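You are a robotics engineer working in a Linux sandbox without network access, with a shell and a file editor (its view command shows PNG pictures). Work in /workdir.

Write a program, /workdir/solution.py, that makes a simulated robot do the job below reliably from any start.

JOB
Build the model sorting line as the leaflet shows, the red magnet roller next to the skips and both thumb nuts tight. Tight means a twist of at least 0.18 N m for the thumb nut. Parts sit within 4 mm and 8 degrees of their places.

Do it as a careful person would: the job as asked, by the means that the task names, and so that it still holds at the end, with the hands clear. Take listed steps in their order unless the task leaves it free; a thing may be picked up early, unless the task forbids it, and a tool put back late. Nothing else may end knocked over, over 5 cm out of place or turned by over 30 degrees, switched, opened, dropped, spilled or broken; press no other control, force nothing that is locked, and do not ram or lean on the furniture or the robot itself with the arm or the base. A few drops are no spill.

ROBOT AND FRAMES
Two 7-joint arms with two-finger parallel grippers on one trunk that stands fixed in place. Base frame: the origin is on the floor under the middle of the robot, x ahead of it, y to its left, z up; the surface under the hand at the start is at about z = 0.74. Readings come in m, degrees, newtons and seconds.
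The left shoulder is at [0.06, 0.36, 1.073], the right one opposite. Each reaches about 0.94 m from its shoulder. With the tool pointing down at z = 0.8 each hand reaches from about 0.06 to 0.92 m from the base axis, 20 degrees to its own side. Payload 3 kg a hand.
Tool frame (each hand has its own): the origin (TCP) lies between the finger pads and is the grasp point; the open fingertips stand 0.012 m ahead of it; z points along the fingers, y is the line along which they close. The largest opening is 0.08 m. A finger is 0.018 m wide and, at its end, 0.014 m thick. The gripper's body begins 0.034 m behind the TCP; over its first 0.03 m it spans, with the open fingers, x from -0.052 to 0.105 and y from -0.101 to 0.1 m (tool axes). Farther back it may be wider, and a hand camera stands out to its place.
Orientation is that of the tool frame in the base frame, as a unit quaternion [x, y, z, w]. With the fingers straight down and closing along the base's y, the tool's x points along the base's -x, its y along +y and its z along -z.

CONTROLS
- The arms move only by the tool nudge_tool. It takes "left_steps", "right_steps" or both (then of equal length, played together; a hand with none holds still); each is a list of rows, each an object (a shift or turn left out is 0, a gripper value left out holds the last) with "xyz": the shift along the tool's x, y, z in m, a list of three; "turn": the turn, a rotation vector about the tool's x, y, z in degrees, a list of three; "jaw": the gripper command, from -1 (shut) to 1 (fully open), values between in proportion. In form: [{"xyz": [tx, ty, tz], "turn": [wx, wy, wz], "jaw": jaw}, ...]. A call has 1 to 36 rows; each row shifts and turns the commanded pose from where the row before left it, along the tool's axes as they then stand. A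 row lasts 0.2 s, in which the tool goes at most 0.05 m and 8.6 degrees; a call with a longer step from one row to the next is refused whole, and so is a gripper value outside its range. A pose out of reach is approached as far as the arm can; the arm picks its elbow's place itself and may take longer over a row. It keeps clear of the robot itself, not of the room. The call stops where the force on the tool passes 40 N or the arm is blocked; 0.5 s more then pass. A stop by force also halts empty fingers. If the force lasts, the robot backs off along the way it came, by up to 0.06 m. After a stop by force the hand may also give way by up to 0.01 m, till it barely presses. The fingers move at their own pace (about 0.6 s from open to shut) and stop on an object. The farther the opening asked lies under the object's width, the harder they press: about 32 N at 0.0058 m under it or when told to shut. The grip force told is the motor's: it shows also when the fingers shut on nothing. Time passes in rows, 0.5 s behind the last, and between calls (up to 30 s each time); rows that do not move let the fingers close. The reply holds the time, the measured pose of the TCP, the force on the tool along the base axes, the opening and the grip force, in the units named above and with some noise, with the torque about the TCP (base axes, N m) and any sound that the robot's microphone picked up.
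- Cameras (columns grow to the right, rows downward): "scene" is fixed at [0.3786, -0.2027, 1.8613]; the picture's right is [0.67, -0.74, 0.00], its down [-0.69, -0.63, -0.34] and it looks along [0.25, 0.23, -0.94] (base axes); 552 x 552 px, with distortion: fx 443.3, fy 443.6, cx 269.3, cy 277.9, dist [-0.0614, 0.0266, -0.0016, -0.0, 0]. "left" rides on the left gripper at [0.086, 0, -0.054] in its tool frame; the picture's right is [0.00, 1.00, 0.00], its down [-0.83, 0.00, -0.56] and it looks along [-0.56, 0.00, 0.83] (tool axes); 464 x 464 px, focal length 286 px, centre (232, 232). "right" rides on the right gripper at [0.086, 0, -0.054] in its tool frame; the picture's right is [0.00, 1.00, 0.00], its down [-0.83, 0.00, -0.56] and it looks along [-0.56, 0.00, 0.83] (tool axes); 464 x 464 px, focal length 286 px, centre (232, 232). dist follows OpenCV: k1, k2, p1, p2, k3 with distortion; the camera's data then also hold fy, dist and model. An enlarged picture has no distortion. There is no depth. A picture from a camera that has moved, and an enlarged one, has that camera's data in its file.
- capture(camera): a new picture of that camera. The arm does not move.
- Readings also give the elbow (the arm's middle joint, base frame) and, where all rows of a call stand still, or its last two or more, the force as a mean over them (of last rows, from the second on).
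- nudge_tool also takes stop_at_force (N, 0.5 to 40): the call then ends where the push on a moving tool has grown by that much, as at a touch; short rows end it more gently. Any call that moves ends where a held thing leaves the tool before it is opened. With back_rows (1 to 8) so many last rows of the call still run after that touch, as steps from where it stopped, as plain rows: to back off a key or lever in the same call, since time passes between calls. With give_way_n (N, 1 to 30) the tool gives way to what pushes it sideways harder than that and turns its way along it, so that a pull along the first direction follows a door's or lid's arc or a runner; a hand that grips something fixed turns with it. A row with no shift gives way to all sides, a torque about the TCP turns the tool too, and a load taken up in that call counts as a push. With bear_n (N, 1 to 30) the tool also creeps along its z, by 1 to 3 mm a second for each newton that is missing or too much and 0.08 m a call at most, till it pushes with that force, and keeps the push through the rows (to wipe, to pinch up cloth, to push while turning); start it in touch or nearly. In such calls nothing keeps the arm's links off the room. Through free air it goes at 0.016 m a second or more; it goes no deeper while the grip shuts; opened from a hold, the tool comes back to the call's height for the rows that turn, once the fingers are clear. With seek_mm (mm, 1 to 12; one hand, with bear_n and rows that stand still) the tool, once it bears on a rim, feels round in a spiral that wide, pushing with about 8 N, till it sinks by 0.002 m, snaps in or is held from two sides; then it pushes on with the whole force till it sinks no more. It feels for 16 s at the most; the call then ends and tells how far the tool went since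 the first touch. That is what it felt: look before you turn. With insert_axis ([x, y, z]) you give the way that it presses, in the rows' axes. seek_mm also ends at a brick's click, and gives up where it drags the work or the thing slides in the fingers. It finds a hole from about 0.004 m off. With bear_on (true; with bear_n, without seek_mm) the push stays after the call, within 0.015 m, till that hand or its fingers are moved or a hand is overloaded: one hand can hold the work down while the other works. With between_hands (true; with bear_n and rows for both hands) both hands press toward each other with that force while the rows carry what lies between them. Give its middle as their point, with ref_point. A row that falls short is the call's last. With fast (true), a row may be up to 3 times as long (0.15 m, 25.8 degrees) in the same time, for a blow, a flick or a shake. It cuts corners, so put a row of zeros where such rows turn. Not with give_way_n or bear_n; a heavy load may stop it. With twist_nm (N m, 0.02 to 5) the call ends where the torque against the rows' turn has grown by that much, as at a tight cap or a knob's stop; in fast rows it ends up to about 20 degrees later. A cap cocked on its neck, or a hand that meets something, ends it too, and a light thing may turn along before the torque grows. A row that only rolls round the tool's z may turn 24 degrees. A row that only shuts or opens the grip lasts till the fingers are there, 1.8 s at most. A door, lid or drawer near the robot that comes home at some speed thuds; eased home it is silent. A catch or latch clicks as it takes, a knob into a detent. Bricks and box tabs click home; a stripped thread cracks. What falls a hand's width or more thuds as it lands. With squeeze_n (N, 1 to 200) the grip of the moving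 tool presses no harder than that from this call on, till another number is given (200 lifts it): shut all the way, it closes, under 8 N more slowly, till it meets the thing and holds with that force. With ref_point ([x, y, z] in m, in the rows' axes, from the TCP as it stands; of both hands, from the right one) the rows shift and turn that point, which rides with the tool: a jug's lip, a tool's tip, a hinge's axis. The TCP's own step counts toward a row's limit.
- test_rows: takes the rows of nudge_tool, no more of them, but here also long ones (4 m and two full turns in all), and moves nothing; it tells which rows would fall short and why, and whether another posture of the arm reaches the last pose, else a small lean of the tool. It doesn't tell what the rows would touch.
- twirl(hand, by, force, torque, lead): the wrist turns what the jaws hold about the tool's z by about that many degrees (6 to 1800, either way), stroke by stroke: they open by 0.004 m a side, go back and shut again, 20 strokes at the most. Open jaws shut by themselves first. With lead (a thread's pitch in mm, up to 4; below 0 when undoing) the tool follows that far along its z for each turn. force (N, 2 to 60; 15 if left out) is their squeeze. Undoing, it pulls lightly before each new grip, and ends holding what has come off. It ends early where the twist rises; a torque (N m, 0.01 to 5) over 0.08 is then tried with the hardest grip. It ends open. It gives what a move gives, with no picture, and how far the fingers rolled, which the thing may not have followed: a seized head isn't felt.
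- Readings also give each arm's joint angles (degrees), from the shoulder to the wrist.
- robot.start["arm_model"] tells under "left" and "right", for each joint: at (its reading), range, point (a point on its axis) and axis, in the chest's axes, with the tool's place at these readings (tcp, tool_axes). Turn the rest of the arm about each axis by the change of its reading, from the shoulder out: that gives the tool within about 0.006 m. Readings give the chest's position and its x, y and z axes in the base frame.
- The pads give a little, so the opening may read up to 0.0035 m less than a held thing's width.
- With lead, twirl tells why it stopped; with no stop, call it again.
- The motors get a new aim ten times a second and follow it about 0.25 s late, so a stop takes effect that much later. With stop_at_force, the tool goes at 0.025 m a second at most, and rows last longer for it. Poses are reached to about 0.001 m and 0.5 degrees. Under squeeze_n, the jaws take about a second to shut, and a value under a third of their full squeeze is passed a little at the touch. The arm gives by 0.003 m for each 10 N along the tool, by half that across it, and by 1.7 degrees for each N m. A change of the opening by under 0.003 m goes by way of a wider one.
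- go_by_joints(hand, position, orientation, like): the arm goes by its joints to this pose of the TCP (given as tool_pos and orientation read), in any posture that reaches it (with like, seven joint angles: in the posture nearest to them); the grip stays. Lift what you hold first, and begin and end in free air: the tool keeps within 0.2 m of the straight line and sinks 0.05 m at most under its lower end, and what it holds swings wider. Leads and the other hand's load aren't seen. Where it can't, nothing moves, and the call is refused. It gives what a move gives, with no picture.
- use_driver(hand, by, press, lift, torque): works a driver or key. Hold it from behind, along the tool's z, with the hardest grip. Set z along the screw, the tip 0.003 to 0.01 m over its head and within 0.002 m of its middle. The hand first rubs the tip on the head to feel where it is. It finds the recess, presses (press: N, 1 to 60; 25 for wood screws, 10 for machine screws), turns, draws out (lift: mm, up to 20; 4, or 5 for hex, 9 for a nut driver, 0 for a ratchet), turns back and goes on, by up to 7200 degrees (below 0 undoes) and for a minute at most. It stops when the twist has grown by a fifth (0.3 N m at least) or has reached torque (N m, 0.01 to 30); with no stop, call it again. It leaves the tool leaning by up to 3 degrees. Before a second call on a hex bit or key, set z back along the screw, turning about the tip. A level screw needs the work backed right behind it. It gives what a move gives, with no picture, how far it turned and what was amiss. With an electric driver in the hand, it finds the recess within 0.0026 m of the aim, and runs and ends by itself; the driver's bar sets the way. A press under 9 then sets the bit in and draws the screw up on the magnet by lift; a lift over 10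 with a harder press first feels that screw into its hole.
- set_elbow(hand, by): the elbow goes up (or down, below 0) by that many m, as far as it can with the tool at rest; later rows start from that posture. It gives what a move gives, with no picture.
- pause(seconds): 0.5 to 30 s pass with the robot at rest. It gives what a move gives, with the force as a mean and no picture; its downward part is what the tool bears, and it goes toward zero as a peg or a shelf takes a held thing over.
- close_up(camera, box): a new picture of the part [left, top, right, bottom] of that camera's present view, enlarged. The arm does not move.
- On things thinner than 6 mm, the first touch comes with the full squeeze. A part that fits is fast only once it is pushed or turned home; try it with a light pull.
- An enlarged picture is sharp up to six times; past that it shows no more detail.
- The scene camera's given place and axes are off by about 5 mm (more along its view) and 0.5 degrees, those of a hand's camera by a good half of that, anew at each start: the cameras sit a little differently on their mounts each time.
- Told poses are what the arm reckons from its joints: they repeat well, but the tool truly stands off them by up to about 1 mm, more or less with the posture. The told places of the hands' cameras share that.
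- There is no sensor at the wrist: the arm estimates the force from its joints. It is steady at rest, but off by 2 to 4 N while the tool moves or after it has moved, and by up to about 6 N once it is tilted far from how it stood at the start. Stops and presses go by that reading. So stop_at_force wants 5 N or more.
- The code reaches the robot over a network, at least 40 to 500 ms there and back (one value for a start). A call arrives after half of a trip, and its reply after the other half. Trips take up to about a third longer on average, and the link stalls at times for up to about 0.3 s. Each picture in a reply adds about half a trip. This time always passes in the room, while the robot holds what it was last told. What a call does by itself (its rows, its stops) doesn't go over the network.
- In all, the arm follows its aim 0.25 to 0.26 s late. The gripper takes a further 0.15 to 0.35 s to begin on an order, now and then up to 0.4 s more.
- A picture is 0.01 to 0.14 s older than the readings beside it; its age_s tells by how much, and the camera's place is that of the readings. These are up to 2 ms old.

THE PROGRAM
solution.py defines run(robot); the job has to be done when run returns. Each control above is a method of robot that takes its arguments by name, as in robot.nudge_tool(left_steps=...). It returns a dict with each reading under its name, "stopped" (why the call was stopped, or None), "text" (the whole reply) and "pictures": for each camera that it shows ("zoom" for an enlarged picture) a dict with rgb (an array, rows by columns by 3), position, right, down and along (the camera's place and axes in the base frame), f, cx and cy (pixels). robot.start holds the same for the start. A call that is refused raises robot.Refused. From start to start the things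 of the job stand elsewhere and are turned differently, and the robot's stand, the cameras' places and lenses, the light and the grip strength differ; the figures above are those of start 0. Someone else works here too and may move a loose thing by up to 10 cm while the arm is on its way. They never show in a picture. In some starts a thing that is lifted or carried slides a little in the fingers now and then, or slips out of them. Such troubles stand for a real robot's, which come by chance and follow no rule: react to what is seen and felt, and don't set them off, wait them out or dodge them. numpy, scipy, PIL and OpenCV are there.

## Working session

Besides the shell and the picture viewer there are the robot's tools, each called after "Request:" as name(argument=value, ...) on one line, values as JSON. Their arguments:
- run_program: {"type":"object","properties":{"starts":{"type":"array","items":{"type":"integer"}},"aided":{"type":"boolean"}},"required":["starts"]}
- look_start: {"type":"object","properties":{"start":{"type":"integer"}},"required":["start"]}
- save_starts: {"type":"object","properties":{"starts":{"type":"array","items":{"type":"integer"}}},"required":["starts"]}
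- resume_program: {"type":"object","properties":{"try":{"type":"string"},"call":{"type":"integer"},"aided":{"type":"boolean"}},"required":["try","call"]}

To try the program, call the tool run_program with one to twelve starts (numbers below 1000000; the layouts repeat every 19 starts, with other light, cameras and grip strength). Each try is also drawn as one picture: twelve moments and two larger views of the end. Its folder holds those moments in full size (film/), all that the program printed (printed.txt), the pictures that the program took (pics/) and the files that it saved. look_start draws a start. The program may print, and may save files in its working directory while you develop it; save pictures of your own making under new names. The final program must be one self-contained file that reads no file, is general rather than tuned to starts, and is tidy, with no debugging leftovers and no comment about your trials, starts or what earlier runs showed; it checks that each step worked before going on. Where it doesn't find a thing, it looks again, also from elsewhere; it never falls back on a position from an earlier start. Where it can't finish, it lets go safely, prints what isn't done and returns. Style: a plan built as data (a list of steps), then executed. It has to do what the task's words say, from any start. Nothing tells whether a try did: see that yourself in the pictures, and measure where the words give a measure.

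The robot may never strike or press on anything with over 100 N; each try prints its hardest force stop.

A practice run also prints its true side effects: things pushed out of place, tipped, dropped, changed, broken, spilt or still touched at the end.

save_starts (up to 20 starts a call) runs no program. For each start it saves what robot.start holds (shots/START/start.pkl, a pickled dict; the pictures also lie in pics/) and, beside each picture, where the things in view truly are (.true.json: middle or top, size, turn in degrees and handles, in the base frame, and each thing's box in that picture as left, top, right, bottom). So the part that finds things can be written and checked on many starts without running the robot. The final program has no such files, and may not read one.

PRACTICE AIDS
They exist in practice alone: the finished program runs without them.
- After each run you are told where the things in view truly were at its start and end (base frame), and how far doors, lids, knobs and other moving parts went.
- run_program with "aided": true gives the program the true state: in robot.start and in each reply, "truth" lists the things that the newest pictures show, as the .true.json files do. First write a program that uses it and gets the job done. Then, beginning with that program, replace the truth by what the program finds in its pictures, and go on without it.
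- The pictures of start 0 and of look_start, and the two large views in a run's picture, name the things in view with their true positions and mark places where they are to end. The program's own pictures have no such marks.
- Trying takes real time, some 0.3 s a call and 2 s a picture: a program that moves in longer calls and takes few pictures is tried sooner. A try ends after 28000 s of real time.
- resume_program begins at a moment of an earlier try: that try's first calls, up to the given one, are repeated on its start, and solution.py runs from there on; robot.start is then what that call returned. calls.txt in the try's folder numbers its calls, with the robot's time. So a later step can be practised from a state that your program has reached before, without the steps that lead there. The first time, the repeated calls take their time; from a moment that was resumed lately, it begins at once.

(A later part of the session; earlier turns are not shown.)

Request:
run_program(starts=[115,120,122,119,124,126,127,128,129,130,131,132])

```text
start 115: the program ran to its end; ended at 1424 s after 694 calls; force stops 0; side effects: none; picture: runs/031_start115/film.png
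truly, at the start (base frame, m): side frame middle [0.722, 0.375, 0.779], turned -90.0 degrees; pillar middle [0.765, -0.21, 0.79], turned -90.0 degrees; green skip middle [0.68, -0.135, 0.768], turned -90.0 degrees; side frame middle [0.778, 0.375, 0.779], turned -90.0 degrees; pillar middle [0.765, -0.27, 0.79], turned -90.0 degrees; yellow skip middle [0.68, -0.21, 0.768], turned -90.0 degrees; roller middle [0.625, 0.455, 0.762], turned -90.0 degrees; roller middle [0.625, 0.375, 0.762], turned -90.0 degrees; roller middle [0.625, 0.335, 0.762], turned -90.0 degrees; roller middle [0.625, 0.295, 0.762], turned -90.0 degrees; magnet roller middle [0.625, 0.415, 0.762], turned -90.0 degrees; feed chute middle [0.602, -0.136, 0.798], turned 70.0 degrees; camera bridge middle [0.832, -0.294, 0.755], turned -173.0 degrees; thumb nut middle [0.513, -0.178, 0.756], turned -88.0 degrees; thumb nut middle [0.61, -0.237, 0.756], turned 32.0 degrees; sorting line base middle [0.6, 0.083, 0.809], turned -90.0 degrees
truly, at the end (base frame, m): side frame middle [0.566, 0.089, 0.782], turned -90.0 degrees; pillar middle [0.544, 0.107, 0.806], turned -85.0 degrees; green skip middle [0.568, -0.042, 0.774], turned -90.0 degrees; side frame middle [0.634, 0.089, 0.782], turned -90.0 degrees; pillar middle [0.656, 0.108, 0.806], turned -65.0 degrees; yellow skip middle [0.633, -0.043, 0.774], turned 90.0 degrees; roller middle [0.6, 0.052, 0.802], turned -90.0 degrees; roller middle [0.6, 0.161, 0.802], turned -90.0 degrees; roller middle [0.601, 0.124, 0.802], turned -90.0 degrees; roller middle [0.601, 0.088, 0.802], turned -90.0 degrees; magnet roller middle [0.601, 0.017, 0.802], turned -90.0 degrees; feed chute middle [0.599, 0.209, 0.804], turned -90.0 degrees; camera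 bridge middle [0.599, 0.108, 0.859], turned 90.0 degrees; thumb nut middle [0.597, 0.015, 0.772], turned 75.0 degrees; thumb nut middle [0.656, 0.107, 0.871], turned 30.0 degrees; orange t-shirt middle [0.604, 0.657, 0.77], its own corners (two of the hem, then the upper outer ends) [[0.636, 0.668, 0.748], [0.61, 0.675, 0.741], [0.545, 0.743, 0.741], [0.631, 0.557, 0.742]], the middle of its top edge [0.56, 0.64, 0.742], 22% lying open
Setback: the red magnet roller slipped out of the fingers
Setback: the feed chute was in the way
Setback: the feed chute slipped out of the fingers
Setback: the feed chute could not go in as it was held
Setback: the green skip slipped out of the fingers
Setback: the thumb nut slipped out of the fingers
Setback: the thumb nut slipped out of the fingers
Stopped: no thumb nut is to be found
Not done: fit the thumb nut on the near stud
Not done: tighten the thumb nut on the far stud
Not done: tighten the thumb nut on the near stud

start 120: the program ran to its end; ended at 511 s after 303 calls; force stops 0; side effects: line skip1 is still touched; picture: runs/031_start120/film.png
truly, at the start (base frame, m): side frame middle [0.722, 0.225, 0.779], turned -90.0 degrees; pillar middle [0.765, -0.36, 0.79], turned -90.0 degrees; green skip middle [0.68, -0.285, 0.768], turned -90.0 degrees; side frame middle [0.778, 0.225, 0.779], turned -90.0 degrees; pillar middle [0.765, -0.42, 0.79], turned -90.0 degrees; yellow skip middle [0.641, -0.366, 0.768], turned 10.0 degrees; roller middle [0.625, 0.304, 0.762], turned -90.0 degrees; roller middle [0.625, 0.224, 0.762], turned -90.0 degrees; roller middle [0.625, 0.184, 0.762], turned -90.0 degrees; roller middle [0.625, 0.144, 0.762], turned -90.0 degrees; magnet roller middle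 [0.625, 0.264, 0.762], turned -90.0 degrees; feed chute middle [0.835, -0.446, 0.79], turned 6.0 degrees; camera bridge middle [0.645, -0.427, 0.767], turned -90.0 degrees; thumb nut middle [0.546, -0.336, 0.756], turned -14.0 degrees; thumb nut middle [0.524, -0.396, 0.756], turned -20.0 degrees; sorting line base middle [0.6, -0.067, 0.809], turned -90.0 degrees
truly, at the end (base frame, m): side frame middle [0.634, -0.061, 0.782], turned -90.0 degrees; pillar middle [0.765, -0.36, 0.79], turned -90.0 degrees; green skip middle [0.68, -0.285, 0.768], turned -90.0 degrees; side frame middle [0.566, -0.062, 0.782], turned -90.0 degrees; pillar middle [0.765, -0.42, 0.79], turned -90.0 degrees; yellow skip middle [0.53, -0.157, 0.866], turned -89.0 degrees; roller middle [0.601, -0.098, 0.802], turned -90.0 degrees; roller middle [0.6, -0.026, 0.802], turned -90.0 degrees; roller middle [0.6, -0.062, 0.802], turned -89.0 degrees; magnet roller middle [0.601, -0.133, 0.802], turned -90.0 degrees; feed chute middle [0.835, -0.446, 0.79], turned 6.0 degrees; camera bridge middle [0.645, -0.427, 0.767], turned -90.0 degrees; thumb nut middle [0.546, -0.337, 0.756], turned -14.0 degrees; thumb nut middle [0.524, -0.397, 0.756], turned -20.0 degrees; sorting line base middle [0.6, -0.069, 0.809], turned -90.0 degrees; sorting line board middle [0.66, -0.061, 0.753], turned -90.0 degrees
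Setback: the side frame slipped out of the fingers
Setback: the side frame slipped out of the fingers
Setback: the side frame is not where it was
Setback: the yellow skip slipped out of the fingers
Setback: the yellow skip could not go in as it was held
Setback: the left arm does not reach its pose
Setback: the left arm does not reach its pose
Setback: the left arm does not reach its pose
Setback: the left arm does not reach its pose
Setback: the left arm does not reach its pose
Setback: the left arm does not reach its pose
Setback: the left arm does not reach its pose
Setback: the left arm does not reach its pose
Setback: the left arm does not reach its pose
Setback: the left arm does not reach its pose
Setback: the left arm does not reach its pose
Setback: the left arm does not reach its pose
Stopped: the left arm does not reach its pose
Not done: fit the yellow skip in the far pocket
Not done: fit the green skip in the near pocket
Not done: fit the feed chute in the square pocket
Not done: fit the pillar over the far stud
Not done: fit the pillar over the near stud
Not done: fit the camera bridge on the pillars
Not done: fit the thumb nut on the far stud
Not done: fit the thumb nut on the near stud
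Not done: tighten the thumb nut on the far stud
Not done: tighten the thumb nut on the near stud

start 122: the program ran to its end; ended at 1102 s after 483 calls; force stops 0; side effects: none; picture: runs/031_start122/film.png
truly, at the start (base frame, m): side frame middle [0.722, 0.325, 0.779], turned -90.0 degrees; pillar middle [0.765, -0.26, 0.79], turned -90.0 degrees; green skip middle [0.68, -0.185, 0.768], turned -90.0 degrees; side frame middle [0.778, 0.325, 0.779], turned -90.0 degrees; pillar middle [0.765, -0.32, 0.79], turned -90.0 degrees; yellow skip middle [0.659, -0.266, 0.768], turned 28.0 degrees; roller middle [0.625, 0.405, 0.762], turned -90.0 degrees; roller middle [0.625, 0.325, 0.762], turned -90.0 degrees; roller middle [0.625, 0.285, 0.762], turned -90.0 degrees; roller middle [0.625, 0.245, 0.762], turned -90.0 degrees; magnet roller middle [0.625, 0.365, 0.762], turned -90.0 degrees; feed chute middle [0.606, -0.166, 0.798], turned -3.0 degrees; camera bridge middle [0.645, -0.327, 0.767], turned -90.0 degrees; thumb nut middle [0.538, -0.17, 0.756], turned -177.0 degrees; thumb nut middle [0.574, -0.228, 0.756], turned -118.0 degrees; sorting line base middle [0.6, 0.033, 0.809], turned -90.0 degrees
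truly, at the end (base frame, m): side frame middle [0.565, 0.039, 0.782], turned -90.0 degrees; pillar middle [0.543, 0.057, 0.806], turned -82.0 degrees; green skip middle [0.567, -0.093, 0.774], turned -90.0 degrees; side frame middle [0.633, 0.04, 0.782], turned -90.0 degrees; pillar middle [0.655, 0.058, 0.806], turned -37.0 degrees; yellow skip middle [0.631, -0.092, 0.774], turned 90.0 degrees; roller middle [0.599, 0.003, 0.802], turned -90.0 degrees; roller middle [0.599, 0.111, 0.802], turned -90.0 degrees; roller middle [0.599, 0.04, 0.802], turned -90.0 degrees; roller middle [0.599, 0.075, 0.802], turned -91.0 degrees; magnet roller middle [0.6, -0.032, 0.802], turned -90.0 degrees; feed chute middle [0.599, 0.159, 0.804], turned -90.0 degrees; camera bridge middle [0.599, 0.058, 0.859], turned -90.0 degrees; thumb nut middle [0.543, 0.057, 0.865], turned 118.0 degrees; thumb nut middle [0.655, 0.057, 0.865], turned -155.0 degrees; orange t-shirt middle [0.604, 0.607, 0.77], its own corners (two of the hem, then the upper outer ends) [[0.636, 0.618, 0.748], [0.61, 0.625, 0.741], [0.545, 0.693, 0.741], [0.631, 0.507, 0.742]], the middle of its top edge [0.56, 0.59, 0.742], 22% lying open
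Setback: the black roller slipped out of the fingers
Setback: the feed chute was in the way
Setback: the yellow skip slipped out of the fingers
Setback: the yellow skip could not go in as it was held
Setback: the fingers did not close on the part
Setback: the green skip is not where it was
Setback: the green skip slipped out of the fingers
Setback: the camera bridge slipped out of the fingers

start 119: the program ran to its end; ended at 846 s after 523 calls; force stops 0; side effects: line nut0 is still touched; picture: runs/031_start119/film.png
truly, at the start (base frame, m): side frame middle [0.722, 0.275, 0.779], turned -90.0 degrees; pillar middle [0.765, -0.31, 0.79], turned -90.0 degrees; green skip middle [0.68, -0.235, 0.768], turned -90.0 degrees; side frame middle [0.778, 0.275, 0.779], turned -90.0 degrees; pillar middle [0.765, -0.37, 0.79], turned -90.0 degrees; yellow skip middle [0.68, -0.31, 0.768], turned -90.0 degrees; roller middle [0.625, 0.354, 0.762], turned -90.0 degrees; roller middle [0.625, 0.274, 0.762], turned -90.0 degrees; roller middle [0.625, 0.234, 0.762], turned -90.0 degrees; roller middle [0.625, 0.194, 0.762], turned -90.0 degrees; magnet roller middle [0.625, 0.314, 0.762], turned -90.0 degrees; feed chute middle [0.842, -0.31, 0.79], turned -171.0 degrees; camera bridge middle [0.645, -0.377, 0.767], turned -90.0 degrees; thumb nut middle [0.543, -0.225, 0.756], turned -151.0 degrees; thumb nut middle [0.541, -0.288, 0.756], turned -35.0 degrees; sorting line base middle [0.6, -0.017, 0.809], turned -90.0 degrees
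truly, at the end (base frame, m): side frame middle [0.566, -0.01, 0.782], turned -90.0 degrees; pillar middle [0.544, 0.008, 0.806], turned -80.0 degrees; green skip middle [0.567, -0.142, 0.774], turned -90.0 degrees; side frame middle [0.634, -0.01, 0.782], turned -90.0 degrees; pillar middle [0.656, 0.008, 0.806], turned -77.0 degrees; yellow skip middle [0.634, -0.142, 0.774], turned -90.0 degrees; roller middle [0.6, -0.046, 0.802], turned -89.0 degrees; roller middle [0.601, 0.063, 0.802], turned -90.0 degrees; roller middle [0.6, 0.025, 0.802], turned -90.0 degrees; roller middle [0.601, -0.01, 0.802], turned -89.0 degrees; magnet roller middle [0.6, -0.081, 0.802], turned -90.0 degrees; feed chute middle [0.6, 0.109, 0.804], turned -90.0 degrees; camera bridge middle [0.6, 0.007, 0.859], turned -90.0 degrees; thumb nut middle [0.513, -0.024, 0.892], turned -124.0 degrees; sorting line base middle [0.6, -0.017, 0.809], turned -90.0 degrees; sorting line board middle [0.66, -0.01, 0.753], turned -90.0 degrees
truly, parts that move: recycling station waste flap turns from 0 (shut) to 70 (open) degrees: -0 at the start, -0 to -0 on the way, -0 at the end
Setback: the feed chute slipped out of the fingers
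Setback: the feed chute could not go in as it was held
Setback: the feed chute could not go in as it was held
Setback: the camera bridge slipped out of the fingers
Setback: the thumb nut slipped out of the fingers
Setback: the thumb nut is not seen on the near stud
Setback: the thumb nut could not go in as it was held
Setback: the left arm does not reach its pose
Setback: the left arm does not reach its pose
Setback: the left arm does not reach its pose
Setback: the left arm does not reach its pose
Setback: the left arm does not reach its pose
Setback: the left arm does not reach its pose
Setback: the left arm does not reach its pose
Setback: the left arm does not reach its pose
Setback: the left arm does not reach its pose
Setback: the left arm does not reach its pose
Setback: the left arm does not reach its pose
Stopped: the left arm does not reach its pose
Not done: fit the thumb nut on the near stud
Not done: tighten the thumb nut on the far stud
Not done: tighten the thumb nut on the near stud

start 124: the program ran to its end; ended at 1347 s after 545 calls; force stops 0; side effects: none; picture: runs/031_start124/film.png
truly, at the start (base frame, m): side frame middle [0.722, 0.325, 0.779], turned -90.0 degrees; pillar middle [0.765, -0.26, 0.79], turned -90.0 degrees; green skip middle [0.741, -0.082, 0.768], turned -74.0 degrees; side frame middle [0.778, 0.325, 0.779], turned -90.0 degrees; pillar middle [0.765, -0.32, 0.79], turned -90.0 degrees; yellow skip middle [0.667, -0.251, 0.768], turned 95.0 degrees; roller middle [0.625, 0.405, 0.762], turned -90.0 degrees; roller middle [0.625, 0.325, 0.762], turned -90.0 degrees; roller middle [0.625, 0.285, 0.762], turned -90.0 degrees; roller middle [0.625, 0.245, 0.762], turned -90.0 degrees;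 magnet roller middle [0.625, 0.365, 0.762], turned -90.0 degrees; feed chute middle [0.453, -0.234, 0.764], turned 178.0 degrees; camera bridge middle [0.533, -0.324, 0.763], turned 68.0 degrees; thumb nut middle [0.645, -0.199, 0.756], turned 178.0 degrees; thumb nut middle [0.6, -0.255, 0.756], turned -90.0 degrees; sorting line base middle [0.6, 0.033, 0.809], turned -90.0 degrees
truly, at the end (base frame, m): side frame middle [0.566, 0.038, 0.782], turned -90.0 degrees; pillar middle [0.656, 0.057, 0.806], turned -73.0 degrees; green skip middle [0.567, -0.093, 0.774], turned -90.0 degrees; side frame middle [0.634, 0.039, 0.782], turned -90.0 degrees; pillar middle [0.544, 0.056, 0.806], turned 144.0 degrees; yellow skip middle [0.634, -0.093, 0.774], turned 90.0 degrees; roller middle [0.601, 0.002, 0.802], turned -90.0 degrees; roller middle [0.601, 0.038, 0.802], turned -90.0 degrees; roller middle [0.6, 0.075, 0.802], turned -90.0 degrees; roller middle [0.599, 0.11, 0.802], turned -89.0 degrees; magnet roller middle [0.601, -0.033, 0.802], turned -90.0 degrees; feed chute middle [0.6, 0.159, 0.804], turned -90.0 degrees; camera bridge middle [0.6, 0.057, 0.859], turned 90.0 degrees; thumb nut middle [0.544, 0.057, 0.865], turned 115.0 degrees; thumb nut middle [0.656, 0.057, 0.865], turned -142.0 degrees; orange t-shirt middle [0.604, 0.607, 0.77], its own corners (two of the hem, then the upper outer ends) [[0.636, 0.618, 0.748], [0.61, 0.625, 0.741], [0.545, 0.693, 0.741], [0.631, 0.507, 0.742]], the middle of its top edge [0.56, 0.59, 0.742], 22% lying open
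Setback: the side frame slipped out of the fingers
Setback: the side frame could not go in as it was held
Setback: the red magnet roller slipped out of the fingers
Setback: the black roller was in the way
Setback: the black roller was in the way
Setback: the black roller was in the way
Setback: the red magnet roller was in the way
Setback: the black roller was in the way
Setback: the red magnet roller was in the way
Setback: the black roller slipped out of the fingers
Setback: no feed chute can be taken as it was seen to lie
Setback: the feed chute could not go in as it was held
Setback: the pillar slipped out of the fingers
Setback: the pillar could not go in as it was held
Setback: the camera bridge slipped out of the fingers

start 126: the program ran to its end; ended at 1186 s after 470 calls; force stops 0; side effects: none; picture: runs/031_start126/film.png
truly, at the start (base frame, m): side frame middle [0.722, 0.375, 0.779], turned -90.0 degrees; pillar middle [0.765, -0.21, 0.79], turned -90.0 degrees; green skip middle [0.674, -0.119, 0.768], turned -77.0 degrees; side frame middle [0.778, 0.375, 0.779], turned -90.0 degrees; pillar middle [0.765, -0.27, 0.79], turned -90.0 degrees; yellow skip middle [0.65, -0.239, 0.768], turned -107.0 degrees; roller middle [0.625, 0.455, 0.762], turned -90.0 degrees; roller middle [0.625, 0.375, 0.762], turned -90.0 degrees; roller middle [0.625, 0.335, 0.762], turned -90.0 degrees; roller middle [0.625, 0.295, 0.762], turned -90.0 degrees; magnet roller middle [0.625, 0.415, 0.762], turned -90.0 degrees; feed chute middle [0.739, 0.036, 0.798], turned 25.0 degrees; camera bridge middle [0.664, -0.346, 0.753], turned -85.0 degrees; thumb nut middle [0.53, -0.13, 0.756], turned -161.0 degrees; thumb nut middle [0.526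, -0.23, 0.756], turned -153.0 degrees; sorting line base middle [0.6, 0.083, 0.809], turned -90.0 degrees
truly, at the end (base frame, m): side frame middle [0.635, 0.09, 0.782], turned 90.0 degrees; pillar middle [0.545, 0.107, 0.806], turned -83.0 degrees; green skip middle [0.567, -0.042, 0.774], turned -90.0 degrees; side frame middle [0.567, 0.089, 0.782], turned -90.0 degrees; pillar middle [0.657, 0.107, 0.806], turned -80.0 degrees; yellow skip middle [0.634, -0.042, 0.774], turned -90.0 degrees; roller middle [0.601, 0.053, 0.802], turned -90.0 degrees; roller middle [0.6, 0.162, 0.802], turned -90.0 degrees; roller middle [0.601, 0.125, 0.802], turned -90.0 degrees; roller middle [0.601, 0.09, 0.802], turned -90.0 degrees; magnet roller middle [0.602, 0.017, 0.802], turned -90.0 degrees; feed chute middle [0.601, 0.209, 0.804], turned -90.0 degrees; camera bridge middle [0.601, 0.107, 0.859], turned 90.0 degrees; thumb nut middle [0.657, 0.107, 0.865], turned -146.0 degrees; thumb nut middle [0.545, 0.107, 0.865], turned 158.0 degrees; orange t-shirt middle [0.604, 0.657, 0.77], its own corners (two of the hem, then the upper outer ends) [[0.636, 0.668, 0.748], [0.61, 0.675, 0.741], [0.545, 0.743, 0.741], [0.631, 0.557, 0.742]], the middle of its top edge [0.56, 0.64, 0.742], 22% lying open
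Setback: the side frame slipped out of the fingers
Setback: the black roller slipped out of the fingers
Setback: the black roller slipped out of the fingers
Setback: the camera bridge slipped out of the fingers
Setback: the camera bridge could not go in as it was held

start 127: the program ran to its end; ended at 1126 s after 546 calls; force stops 0; side effects: none; picture: runs/031_start127/film.png
truly, at the start (base frame, m): side frame middle [0.772, 0.225, 0.779], turned -90.0 degrees; pillar middle [0.815, -0.36, 0.79], turned -90.0 degrees; green skip middle [0.73, -0.285, 0.768], turned -90.0 degrees; side frame middle [0.828, 0.225, 0.779], turned -90.0 degrees; pillar middle [0.815, -0.42, 0.79], turned -90.0 degrees; yellow skip middle [0.704, -0.351, 0.768], turned -7.0 degrees; roller middle [0.675, 0.305, 0.762], turned -90.0 degrees; roller middle [0.675, 0.225, 0.762], turned -90.0 degrees; roller middle [0.675, 0.185, 0.762], turned -90.0 degrees; roller middle [0.675, 0.145, 0.762], turned -90.0 degrees; magnet roller middle [0.675, 0.265, 0.762], turned -90.0 degrees; feed chute middle [0.828, -0.186, 0.798], turned -98.0 degrees; camera bridge middle [0.879, -0.422, 0.756], turned 10.0 degrees; thumb nut middle [0.551, -0.265, 0.749], turned -79.0 degrees; thumb nut middle [0.551, -0.367, 0.749], turned 9.0 degrees; orange t-shirt middle [0.654, 0.507, 0.77], its own corners (two of the hem, then the upper outer ends) [[0.686, 0.518, 0.748], [0.66, 0.525, 0.741], [0.596, 0.593, 0.741], [0.681, 0.407, 0.742]], the middle of its top edge [0.61, 0.49, 0.742], 22% lying open
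truly, at the end (base frame, m): side frame middle [0.616, -0.061, 0.782], turned -90.0 degrees; pillar middle [0.705, -0.042, 0.806], turned -96.0 degrees; green skip middle [0.616, -0.193, 0.774], turned 90.0 degrees; side frame middle [0.684, -0.061, 0.782], turned -90.0 degrees; pillar middle [0.594, -0.043, 0.806], turned -73.0 degrees; yellow skip middle [0.683, -0.193, 0.774], turned 90.0 degrees; roller middle [0.65, -0.097, 0.802], turned -90.0 degrees; roller middle [0.65, -0.061, 0.802], turned -90.0 degrees; roller middle [0.649, 0.011, 0.802], turned -89.0 degrees; roller middle [0.651, -0.025, 0.802], turned -90.0 degrees; magnet roller middle [0.65, -0.133, 0.802], turned 90.0 degrees; feed chute middle [0.649, 0.059, 0.804], turned -90.0 degrees; camera bridge middle [0.65, -0.043, 0.859], turned 90.0 degrees; thumb nut middle [0.607, -0.196, 0.766], turned -152.0 degrees; thumb nut middle [0.593, -0.043, 0.871], turned 32.0 degrees; orange t-shirt middle [0.654, 0.507, 0.77], its own corners (two of the hem, then the upper outer ends) [[0.686, 0.518, 0.748], [0.66, 0.525, 0.741], [0.596, 0.593, 0.741], [0.681, 0.407, 0.742]], the middle of its top edge [0.61, 0.49, 0.742], 22% lying open
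truly, parts that move: recycling station waste flap turns from 0 (shut) to 70 (open) degrees: -0 at the start, -0 to -0 on the way, -0 at the end
Setback: the red magnet roller slipped out of the fingers
Setback: the red magnet roller could not go in as it was held
Setback: the black roller slipped out of the fingers
Setback: the thumb nut slipped out of the fingers
Setback: no thumb nut can be taken as it was seen to lie
Setback: the thumb nut is not seen on the far stud
Setback: the thumb nut is not seen on the far stud
Setback: the thumb nut is not seen on the far stud
Setback: the thumb nut is not seen on the far stud
Setback: the thumb nut is not seen on the far stud
Setback: the thumb nut is not seen on the far stud
Setback: the thumb nut is not seen on the far stud
Setback: the thumb nut is not seen on the far stud
Setback: the thumb nut is not seen on the far stud
Setback: the thumb nut is not seen on the far stud
Setback: the thumb nut is not seen on the far stud
Setback: the thumb nut is not seen on the far stud
Setback: the thumb nut is not seen on the far stud
Setback: the thumb nut is not seen on the far stud
Stopped: the thumb nut is not seen on the far stud
Not done: tighten the thumb nut on the far stud
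Not done: tighten the thumb nut on the near stud

start 128: the program ran to its end; ended at 1282 s after 533 calls; force stops 0; side effects: none; picture: runs/031_start128/film.png
truly, at the start (base frame, m): side frame middle [0.722, 0.325, 0.779], turned -90.0 degrees; pillar middle [0.765, -0.26, 0.79], turned -90.0 degrees; green skip middle [0.666, -0.177, 0.768], turned -32.0 degrees; side frame middle [0.778, 0.325, 0.779], turned -90.0 degrees; pillar middle [0.765, -0.32, 0.79], turned -90.0 degrees; yellow skip middle [0.68, -0.26, 0.768], turned -90.0 degrees; roller middle [0.625, 0.404, 0.762], turned -90.0 degrees; roller middle [0.625, 0.324, 0.762], turned -90.0 degrees; roller middle [0.625, 0.284, 0.762], turned -90.0 degrees; roller middle [0.625, 0.244, 0.762], turned -90.0 degrees; magnet roller middle [0.625, 0.364, 0.762], turned -90.0 degrees; feed chute middle [0.75, 0.013, 0.798], turned -132.0 degrees; camera bridge middle [0.816, -0.376, 0.755], turned -81.0 degrees; thumb nut middle [0.562, -0.174, 0.756], turned 175.0 degrees; thumb nut middle [0.523, -0.305, 0.756], turned 140.0 degrees; red napkin middle [0.634, -0.5, 0.752], its own corners [[0.665, -0.527, 0.741], [0.621, -0.574, 0.761], [0.582, -0.536, 0.752], [0.709, -0.42, 0.741]], 33% lying open
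truly, at the end (base frame, m): side frame middle [0.634, 0.038, 0.782], turned -90.0 degrees; pillar middle [0.656, 0.057, 0.806], turned -97.0 degrees; green skip middle [0.567, -0.094, 0.774], turned 90.0 degrees; side frame middle [0.566, 0.038, 0.782], turned -90.0 degrees; pillar middle [0.543, 0.057, 0.806], turned -82.0 degrees; yellow skip middle [0.633, -0.093, 0.774], turned -90.0 degrees; roller middle [0.601, 0.002, 0.802], turned -90.0 degrees; roller middle [0.6, 0.111, 0.802], turned -90.0 degrees; roller middle [0.6, 0.074, 0.802], turned -90.0 degrees; roller middle [0.601, 0.038, 0.802], turned -90.0 degrees; magnet roller middle [0.6, -0.033, 0.802], turned -90.0 degrees; feed chute middle [0.6, 0.158, 0.804], turned -90.0 degrees; camera bridge middle [0.599, 0.056, 0.859], turned -90.0 degrees; thumb nut middle [0.544, 0.056, 0.865], turned 177.0 degrees; thumb nut middle [0.655, 0.057, 0.865], turned 132.0 degrees; orange t-shirt middle [0.604, 0.607, 0.77], its own corners (two of the hem, then the upper outer ends) [[0.636, 0.618, 0.748], [0.61, 0.625, 0.741], [0.546, 0.693, 0.741], [0.631, 0.507, 0.742]], the middle of its top edge [0.56, 0.59, 0.742], 22% lying open
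Setback: the side frame slipped out of the fingers
Setback: the side frame does not go in
Setback: the side frame does not go in
Setback: the yellow skip slipped out of the fingers
Setback: the yellow skip slipped out of the fingers
Setback: the feed chute slipped out of the fingers
Setback: the pillar slipped out of the fingers
Setback: the thumb nut slipped out of the fingers
Setback: the thumb nut slipped out of the fingers

start 129: the program ran to its end; ended at 486 s after 315 calls; force stops 0; side effects: none; picture: runs/031_start129/film.png
truly, at the start (base frame, m): side frame middle [0.722, 0.375, 0.779], turned -90.0 degrees; pillar middle [0.765, -0.21, 0.79], turned -90.0 degrees; green skip middle [0.68, -0.135, 0.768], turned -90.0 degrees; side frame middle [0.778, 0.375, 0.779], turned -90.0 degrees; pillar middle [0.765, -0.27, 0.79], turned -90.0 degrees; yellow skip middle [0.701, -0.231, 0.768], turned -16.0 degrees; roller middle [0.625, 0.454, 0.762], turned -90.0 degrees; roller middle [0.625, 0.374, 0.762], turned -90.0 degrees; roller middle [0.625, 0.334, 0.762], turned -90.0 degrees; roller middle [0.625, 0.294, 0.762], turned -90.0 degrees; magnet roller middle [0.625, 0.414, 0.762], turned -90.0 degrees; feed chute middle [0.859, -0.224, 0.79], turned -118.0 degrees; camera bridge middle [0.811, -0.347, 0.755], turned 121.0 degrees; thumb nut middle [0.6, -0.135, 0.756], turned -90.0 degrees; thumb nut middle [0.542, -0.234, 0.756], turned 14.0 degrees; sorting line base middle [0.6, 0.083, 0.809], turned -90.0 degrees
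truly, at the end (base frame, m): side frame middle [0.634, 0.088, 0.782], turned -90.0 degrees; pillar middle [0.765, -0.21, 0.79], turned -90.0 degrees; green skip middle [0.567, -0.044, 0.774], turned -90.0 degrees; side frame middle [0.566, 0.089, 0.782], turned -90.0 degrees; pillar middle [0.765, -0.27, 0.79], turned -90.0 degrees; yellow skip middle [0.633, -0.043, 0.774], turned 90.0 degrees; roller middle [0.599, 0.052, 0.802], turned -90.0 degrees; roller middle [0.6, 0.161, 0.802], turned -90.0 degrees; roller middle [0.601, 0.125, 0.802], turned -90.0 degrees; roller middle [0.601, 0.088, 0.802], turned -90.0 degrees; magnet roller middle [0.6, 0.017, 0.802], turned -91.0 degrees; feed chute middle [0.846, -0.206, 0.766], turned -141.0 degrees; camera bridge middle [0.811, -0.347, 0.755], turned 121.0 degrees; thumb nut middle [0.6, -0.135, 0.756], turned -90.0 degrees; thumb nut middle [0.542, -0.234, 0.756], turned 14.0 degrees; orange t-shirt middle [0.604, 0.657, 0.77], its own corners (two of the hem, then the upper outer ends) [[0.636, 0.668, 0.748], [0.61, 0.675, 0.741], [0.546, 0.743, 0.741], [0.631, 0.557, 0.742]], the middle of its top edge [0.56, 0.64, 0.742], 22% lying open
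Setback: the side frame slipped out of the fingers
Setback: the side frame is not where it was
Setback: the red magnet roller slipped out of the fingers
Setback: the feed chute slipped out of the fingers
Setback: no feed chute can be taken as it was seen to lie
Setback: no feed chute can be taken as it was seen to lie
Setback: no feed chute can be taken as it was seen to lie
Setback: no feed chute can be taken as it was seen to lie
Setback: no feed chute can be taken as it was seen to lie
Setback: no feed chute can be taken as it was seen to lie
Setback: no feed chute can be taken as it was seen to lie
Setback: no feed chute can be taken as it was seen to lie
Setback: no feed chute can be taken as it was seen to lie
Setback: no feed chute can be taken as it was seen to lie
Setback: no feed chute can be taken as it was seen to lie
Setback: no feed chute can be taken as it was seen to lie
Setback: no feed chute can be taken as it was seen to lie
Stopped: no feed chute can be taken as it was seen to lie
Not done: fit the feed chute in the square pocket
Not done: fit the pillar over the far stud
Not done: fit the pillar over the near stud
Not done: fit the camera bridge on the pillars
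Not done: fit the thumb nut on the far stud
Not done: fit the thumb nut on the near stud
Not done: tighten the thumb nut on the far stud
Not done: tighten the thumb nut on the near stud

start 130: the program ran to its end; ended at 1198 s after 497 calls; force stops 0; side effects: none; picture: runs/031_start130/film.png
truly, at the start (base frame, m): side frame middle [0.772, 0.375, 0.779], turned -90.0 degrees; pillar middle [0.815, -0.21, 0.79], turned -90.0 degrees; green skip middle [0.77, -0.038, 0.768], turned 172.0 degrees; side frame middle [0.828, 0.375, 0.779], turned -90.0 degrees; pillar middle [0.815, -0.27, 0.79], turned -90.0 degrees; yellow skip middle [0.73, -0.21, 0.768], turned -90.0 degrees; roller middle [0.675, 0.454, 0.762], turned -90.0 degrees; roller middle [0.675, 0.374, 0.762], turned -90.0 degrees; roller middle [0.675, 0.334, 0.762], turned -90.0 degrees; roller middle [0.675, 0.294, 0.762], turned -90.0 degrees; magnet roller middle [0.675, 0.414, 0.762], turned -90.0 degrees; feed chute middle [0.882, -0.268, 0.79], turned -109.0 degrees; camera bridge middle [0.717, -0.296, 0.767], turned 70.0 degrees; thumb nut middle [0.618, -0.13, 0.756], turned 149.0 degrees; thumb nut middle [0.669, -0.208, 0.756], turned -90.0 degrees; red napkin middle [0.684, -0.45, 0.752], its own corners [[0.715, -0.477, 0.741], [0.671, -0.524, 0.761], [0.632, -0.486, 0.752], [0.759, -0.37, 0.741]], 33% lying open
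truly, at the end (base frame, m): side frame middle [0.617, 0.089, 0.782], turned -90.0 degrees; pillar middle [0.706, 0.107, 0.806], turned -8.0 degrees; green skip middle [0.618, -0.044, 0.774], turned 90.0 degrees; side frame middle [0.684, 0.088, 0.782], turned -90.0 degrees; pillar middle [0.595, 0.107, 0.806], turned 112.0 degrees; yellow skip middle [0.683, -0.044, 0.774], turned -90.0 degrees; roller middle [0.65, 0.053, 0.802], turned -90.0 degrees; roller middle [0.65, 0.088, 0.802], turned -91.0 degrees; roller middle [0.65, 0.161, 0.802], turned -90.0 degrees; roller middle [0.65, 0.124, 0.802], turned -90.0 degrees; magnet roller middle [0.649, 0.017, 0.802], turned -90.0 degrees; feed chute middle [0.65, 0.209, 0.804], turned -90.0 degrees; camera bridge middle [0.65, 0.107, 0.859], turned 90.0 degrees; thumb nut middle [0.707, 0.107, 0.865], turned 145.0 degrees; thumb nut middle [0.595, 0.107, 0.865], turned -122.0 degrees; orange t-shirt middle [0.654, 0.657, 0.77], its own corners (two of the hem, then the upper outer ends) [[0.686, 0.668, 0.748], [0.66, 0.675, 0.741], [0.596, 0.743, 0.741], [0.681, 0.557, 0.742]], the middle of its top edge [0.61, 0.64, 0.742], 22% lying open
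Setback: the green skip slipped out of the fingers
Setback: the pillar slipped out of the fingers
Setback: the pillar slipped out of the fingers
Setback: the camera bridge slipped out of the fingers

start 131: the program ran to its end; ended at 968 s after 551 calls; force stops 0; side effects: none; picture: runs/031_start131/film.png
truly, at the start (base frame, m): side frame middle [0.772, 0.225, 0.779], turned -90.0 degrees; pillar middle [0.815, -0.36, 0.79], turned -90.0 degrees; green skip middle [0.714, -0.291, 0.768], turned -135.0 degrees; side frame middle [0.828, 0.225, 0.779], turned -90.0 degrees; pillar middle [0.815, -0.42, 0.79], turned -90.0 degrees; yellow skip middle [0.73, -0.36, 0.768], turned -90.0 degrees; roller middle [0.675, 0.305, 0.762], turned -90.0 degrees; roller middle [0.675, 0.225, 0.762], turned -90.0 degrees; roller middle [0.675, 0.185, 0.762], turned -90.0 degrees; roller middle [0.675, 0.145, 0.762], turned -90.0 degrees; magnet roller middle [0.675, 0.265, 0.762], turned -90.0 degrees; feed chute middle [0.775, -0.089, 0.798], turned -98.0 degrees; camera bridge middle [0.899, -0.456, 0.755], turned -44.0 degrees; thumb nut middle [0.567, -0.26, 0.756], turned 35.0 degrees; thumb nut middle [0.601, -0.344, 0.756], turned -23.0 degrees; sorting line base middle [0.65, -0.067, 0.809], turned -90.0 degrees
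truly, at the end (base frame, m): side frame middle [0.684, -0.062, 0.782], turned -90.0 degrees; pillar middle [0.761, -0.251, 0.757], turned -163.0 degrees; green skip middle [0.617, -0.193, 0.774], turned -90.0 degrees; side frame middle [0.616, -0.062, 0.782], turned -90.0 degrees; pillar middle [0.705, -0.043, 0.806], turned -76.0 degrees; yellow skip middle [0.683, -0.194, 0.774], turned -90.0 degrees; roller middle [0.65, -0.097, 0.802], turned -90.0 degrees; roller middle [0.649, 0.01, 0.802], turned -89.0 degrees; roller middle [0.65, -0.026, 0.802], turned -90.0 degrees; roller middle [0.65, -0.061, 0.802], turned -90.0 degrees; magnet roller middle [0.65, -0.133, 0.802], turned -90.0 degrees; feed chute middle [0.649, 0.058, 0.804], turned -90.0 degrees; camera bridge middle [0.899, -0.456, 0.755], turned -44.0 degrees; thumb nut middle [0.567, -0.26, 0.756], turned 35.0 degrees; thumb nut middle [0.601, -0.344, 0.756], turned -23.0 degrees; orange t-shirt middle [0.654, 0.507, 0.77], its own corners (two of the hem, then the upper outer ends) [[0.686, 0.518, 0.748], [0.66, 0.525, 0.741], [0.596, 0.593, 0.741], [0.681, 0.407, 0.742]], the middle of its top edge [0.61, 0.49, 0.742], 22% lying open
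Setback: the side frame slipped out of the fingers
Setback: the feed chute slipped out of the fingers
Setback: the pillar slipped out of the fingers
Stopped: no pillar is to be found
Not done: fit the pillar over the near stud
Not done: fit the camera bridge on the pillars
Not done: fit the thumb nut on the far stud
Not done: fit the thumb nut on the near stud
Not done: tighten the thumb nut on the far stud
Not done: tighten the thumb nut on the near stud

start 132: the program ran to its end; ended at 1190 s after 493 calls; force stops 0; side effects: none; picture: runs/031_start132/film.png
truly, at the start (base frame, m): side frame middle [0.722, 0.225, 0.779], turned -90.0 degrees; pillar middle [0.765, -0.36, 0.79], turned -90.0 degrees; green skip middle [0.728, -0.184, 0.768], turned -148.0 degrees; side frame middle [0.778, 0.225, 0.779], turned -90.0 degrees; pillar middle [0.765, -0.42, 0.79], turned -90.0 degrees; yellow skip middle [0.68, -0.36, 0.768], turned -90.0 degrees; roller middle [0.625, 0.305, 0.762], turned -90.0 degrees; roller middle [0.625, 0.225, 0.762], turned -90.0 degrees; roller middle [0.625, 0.185, 0.762], turned -90.0 degrees; roller middle [0.625, 0.145, 0.762], turned -90.0 degrees; magnet roller middle [0.625, 0.265, 0.762], turned -90.0 degrees; feed chute middle [0.645, -0.281, 0.798], turned -56.0 degrees; camera bridge middle [0.547, -0.479, 0.755], turned -96.0 degrees; thumb nut middle [0.561, -0.292, 0.756], turned -76.0 degrees; thumb nut middle [0.6, -0.355, 0.756], turned -90.0 degrees; sorting line base middle [0.6, -0.067, 0.809], turned -90.0 degrees
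truly, at the end (base frame, m): side frame middle [0.565, -0.061, 0.782], turned -90.0 degrees; pillar middle [0.544, -0.044, 0.806], turned -179.0 degrees; green skip middle [0.567, -0.194, 0.774], turned 90.0 degrees; side frame middle [0.633, -0.061, 0.782], turned -90.0 degrees; pillar middle [0.655, -0.042, 0.806], turned -77.0 degrees; yellow skip middle [0.632, -0.193, 0.774], turned -90.0 degrees; roller middle [0.599, -0.098, 0.802], turned -90.0 degrees; roller middle [0.599, 0.01, 0.802], turned -90.0 degrees; roller middle [0.599, -0.025, 0.802], turned -90.0 degrees; roller middle [0.599, -0.062, 0.802], turned -90.0 degrees; magnet roller middle [0.6, -0.134, 0.802], turned -90.0 degrees; feed chute middle [0.599, 0.059, 0.804], turned -90.0 degrees; camera bridge middle [0.599, -0.043, 0.859], turned -90.0 degrees; thumb nut middle [0.543, -0.043, 0.865], turned -69.0 degrees; thumb nut middle [0.655, -0.043, 0.865], turned -131.0 degrees; orange t-shirt middle [0.604, 0.507, 0.77], its own corners (two of the hem, then the upper outer ends) [[0.636, 0.518, 0.748], [0.61, 0.525, 0.741], [0.546, 0.593, 0.741], [0.631, 0.407, 0.742]], the middle of its top edge [0.56, 0.49, 0.742], 22% lying open
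Setback: the black roller slipped out of the fingers
Setback: the black roller slipped out of the fingers
Setback: the pillar was in the way
Setback: the green skip slipped out of the fingers
Setback: the pillar slipped out of the fingers
Setback: no pillar can be taken as it was seen to lie
Setback: the pillar could not go in as it was held
Setback: the camera bridge slipped out of the fingers
```

```bash
cd /workdir; R=runs/031_start; f(){ grep -v "glide\|  move\|base \[\|shut moved" $R$1/log.txt; }; echo == 120; f 120 | grep -A14 "FORCED DROP yellow" | cut -c1-170; echo == 119; f 119 | grep -A24 "not seen on the near" | head -24| cut -c1-170; echo == 127; f 127 | grep -A22 "FORCED DROP.*nut" | cut -c1-170; echo == 129; f 129 | grep -A14 "slipped out of" | grep -A12 "feed chute slipped" | cut -c1-170; grep -h -A1 ">> drag" $R*/log.txt | grep -c "<< drag False"; grep -l "<< drag True" $R*/log.txt
```

```text
== 120
[236] FORCED DROP yellow skip over [  35.6  -211.09  129.28]
[237] SETBACK the yellow skip slipped out of the fingers
[240] scan right 1.2s 2 pics +yellow skip [  -5.08 -279.61    7.8 ] tilt 90
[240] >> roundabout {}
[240] << roundabout True 0.9s
[240] TAKE right yellow skip [  -5.08 -279.61    7.8 ] grasp [ 0. 17. 12.] x [0. 0. 1.] z [ 0. -1.  0.] cost 0.6 cpu 71 real 672 sim 419.4
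[243] examine yellow skip off [ 0.29 -0.32 -2.05] 2.0 support 0.78
[250] held yellow skip change(tool) [-0.38  0.05  0.64  0.28  0.19  0.05] support 0.76 opening 0.0536
[250] >> put_down {'upright': True}
[250] << put_down False 0.0s
[250] >> hand_over {}
[253] held yellow skip change(tool) [-0.1  -0.01  1.06 -0.27 -3.   -0.02] support 0.73 opening 0.0536
[263] << hand_over True 2.3s
[263] SETBACK the yellow skip could not go in as it was held
[267] SETBACK the left arm does not reach its pose
== 119
[462] SETBACK the thumb nut is not seen on the near stud
[462] >> roundabout {}
[462] << roundabout True 2.1s
[462] TAKE right thumb nut [-56.46  24.7  101.73] grasp [ 0.  0. -1.] x [0.97 0.26 0.  ] z [0. 0. 1.] cost 0.6 cpu 103 real 1276 sim 751.1
[466] examine thumb nut off [ 0.28 -0.36 -1.28] 1.0 support 0.9
[473] held thumb nut change(tool) [ 0.35 -0.   -0.32 -0.01 -0.35  0.23] support 0.73 opening 0.0291
[473] >> put_down {'upright': True}
[473] << put_down False 0.0s
[473] >> hand_over {}
[476] held thumb nut change(tool) [ 0.05 -0.01 -0.03 -0.01 -0.04  0.09] support 0.86 opening 0.0291
[486] << hand_over True 1.0s
[486] SETBACK the thumb nut could not go in as it was held
[486] >> put_down {}
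[490] SETBACK the left arm does not reach its pose
[493] SETBACK the left arm does not reach its pose
[496] SETBACK the left arm does not reach its pose
[499] SETBACK the left arm does not reach its pose
[499] >> put_down {}
[502] SETBACK the left arm does not reach its pose
[505] SETBACK the left arm does not reach its pose
[508] SETBACK the left arm does not reach its pose
[511] SETBACK the left arm does not reach its pose
[511] >> put_down {}
[514] SETBACK the left arm does not reach its pose
== 127
[384] FORCED DROP thumb nut over [-22.07 -86.98 132.42]
[385] SETBACK the thumb nut slipped out of the fingers
[388] scan right 5.0s 2 pics 
[389] examine thumb nut off [-1.53  1.21  0.52] 0.3 support 0.13
[396] scan left 2.7s 2 pics 
[400] scan right 2.7s 2 pics 
[405] scan right 5.1s 2 pics 
[408] scan right 1.7s 2 pics 
[414] scan left 4.7s 2 pics 
[418] scan right 1.8s 2 pics +thumb nut [ 265.45 -198.02   -8.61] tilt 150
[418] TAKE right thumb nut [ -99.28 -299.16  -14.79] grasp [ 0.  0. 20.] x [-0.97 -0.26  0.  ] z [ 0.  0. -1.] cost 1.7 cpu 127 real 1418 sim 865.3
[421] examine thumb nut off [ 0.11 -0.87 -0.16] 0.7 support 0.89
[428] held thumb nut change(tool) [-1.87  0.02  0.67  0.88  2.12 -0.99] support 0.96 opening 0.0272
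[431] held thumb nut change(tool) [-0.03  0.02  0.    0.29  0.18 -1.19] support 0.97 opening 0.0272
[440] sight thumb nut off [-1.23 -0.34  0.25] 0.6 support 1.0
[442] scan right 0.3s 1 pics ?thumb nut [ 265.31 -198.76   -6.79] tilt 150
[443] examine thumb nut off [-3.69  0.79  1.42] 0.7 support 0.43
[443] SETBACK no thumb nut can be taken as it was seen to lie
[446] examine thumb nut off [-3.68  0.71  1.37] 0.7 support 0.43
[460] scan right 6.6s 3 pics +thumb nut [ 55.33  25.34 107.2 ] tilt 0
[460] TAKE right thumb nut [ 55.33  25.34 107.2 ] grasp [ 0.   0.  16.5] x [-0.97 -0.26  0.  ] z [ 0.  0. -1.] cost 0.1 cpu 144 real 1543 sim 950.7
[463] examine thumb nut off [-0.32 -0.3   0.15] 0.4 support 1.0
[470] held thumb nut change(tool) [ 0.03 -0.04  0.39  0.02 -0.31 -0.34] support 0.99 opening 0.028
== 129
[264] SETBACK the feed chute slipped out of the fingers
[267] scan right 4.2s 2 pics +feed chute [ 233.37 -244.89    4.32] tilt 79
[267] >> roundabout {}
[267] << roundabout False 0.6s
[270] examine feed chute off [-0.49 -0.27 -1.92] 0.1 support 0.79
[270] SETBACK no feed chute can be taken as it was seen to lie
[270] >> roundabout {}
[270] << roundabout False 0.4s
[270] >> drag {}
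[274] << drag True 0.3s
[274] SETBACK no feed chute can be taken as it was seen to lie
[276] scan right 0.2s 1 pics ?feed chute [ 233.82 -288.77    4.04] tilt 79
[277] examine feed chute off [-0.62 -0.45 -0.27] 0.6 support 0.91
10
runs/031_start129/log.txt
```

```bash
cd /workdir && ls && ls src dev && wc -l src/*.py && cat mk.sh
```

```text
__pycache__
dev
mk.sh
pics
runs
shots
solution.py
src
start0
work
dev:
ba.py
ba1.py
ba2.py
ba3.py
ba4.py
ba5.py
col.py
drop.py
dv.py
e1.py
e2.py
e3.py
e4.py
ed.py
hooks.py
hv.py
m0.py
mj.py
mkdata.py
mkstates.py
mont.py
ortho.py
r_data.py
r_survey.py
r_twist.py
r_x.py
t_a.py
t_b2.py
t_base.py
t_cal2.py
t_calib.py
t_case.py
t_conf.py
t_cov.py
t_dbg.py
t_det.py
t_gain.py
t_gain2.py
t_job.py
t_on.py
t_plan.py
t_re.py
t_rim.py
t_scan.py
t_show.py
t_x.py
x1.py
xlib.py

src:
00_head.py
10_geometry.py
20_shapes.py
30_vision.py
40_arm.py
50_bench.py
60_planner.py
70_job.py
   18 src/00_head.py
  235 src/10_geometry.py
  227 src/20_shapes.py
  280 src/30_vision.py
  251 src/40_arm.py
  252 src/50_bench.py
  223 src/60_planner.py
  430 src/70_job.py
 1916 total
#!/bin/bash
# mk.sh [extra dev files]: builds solution.py with hooks; "mk.sh final" builds it without
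cd /workdir
if [ "$1" = final ]; then cat src/[0-9]*.py > solution.py; else cat src/[0-9]*.py dev/hooks.py "$@" > solution.py; fi
python3 -m py_compile solution.py
```

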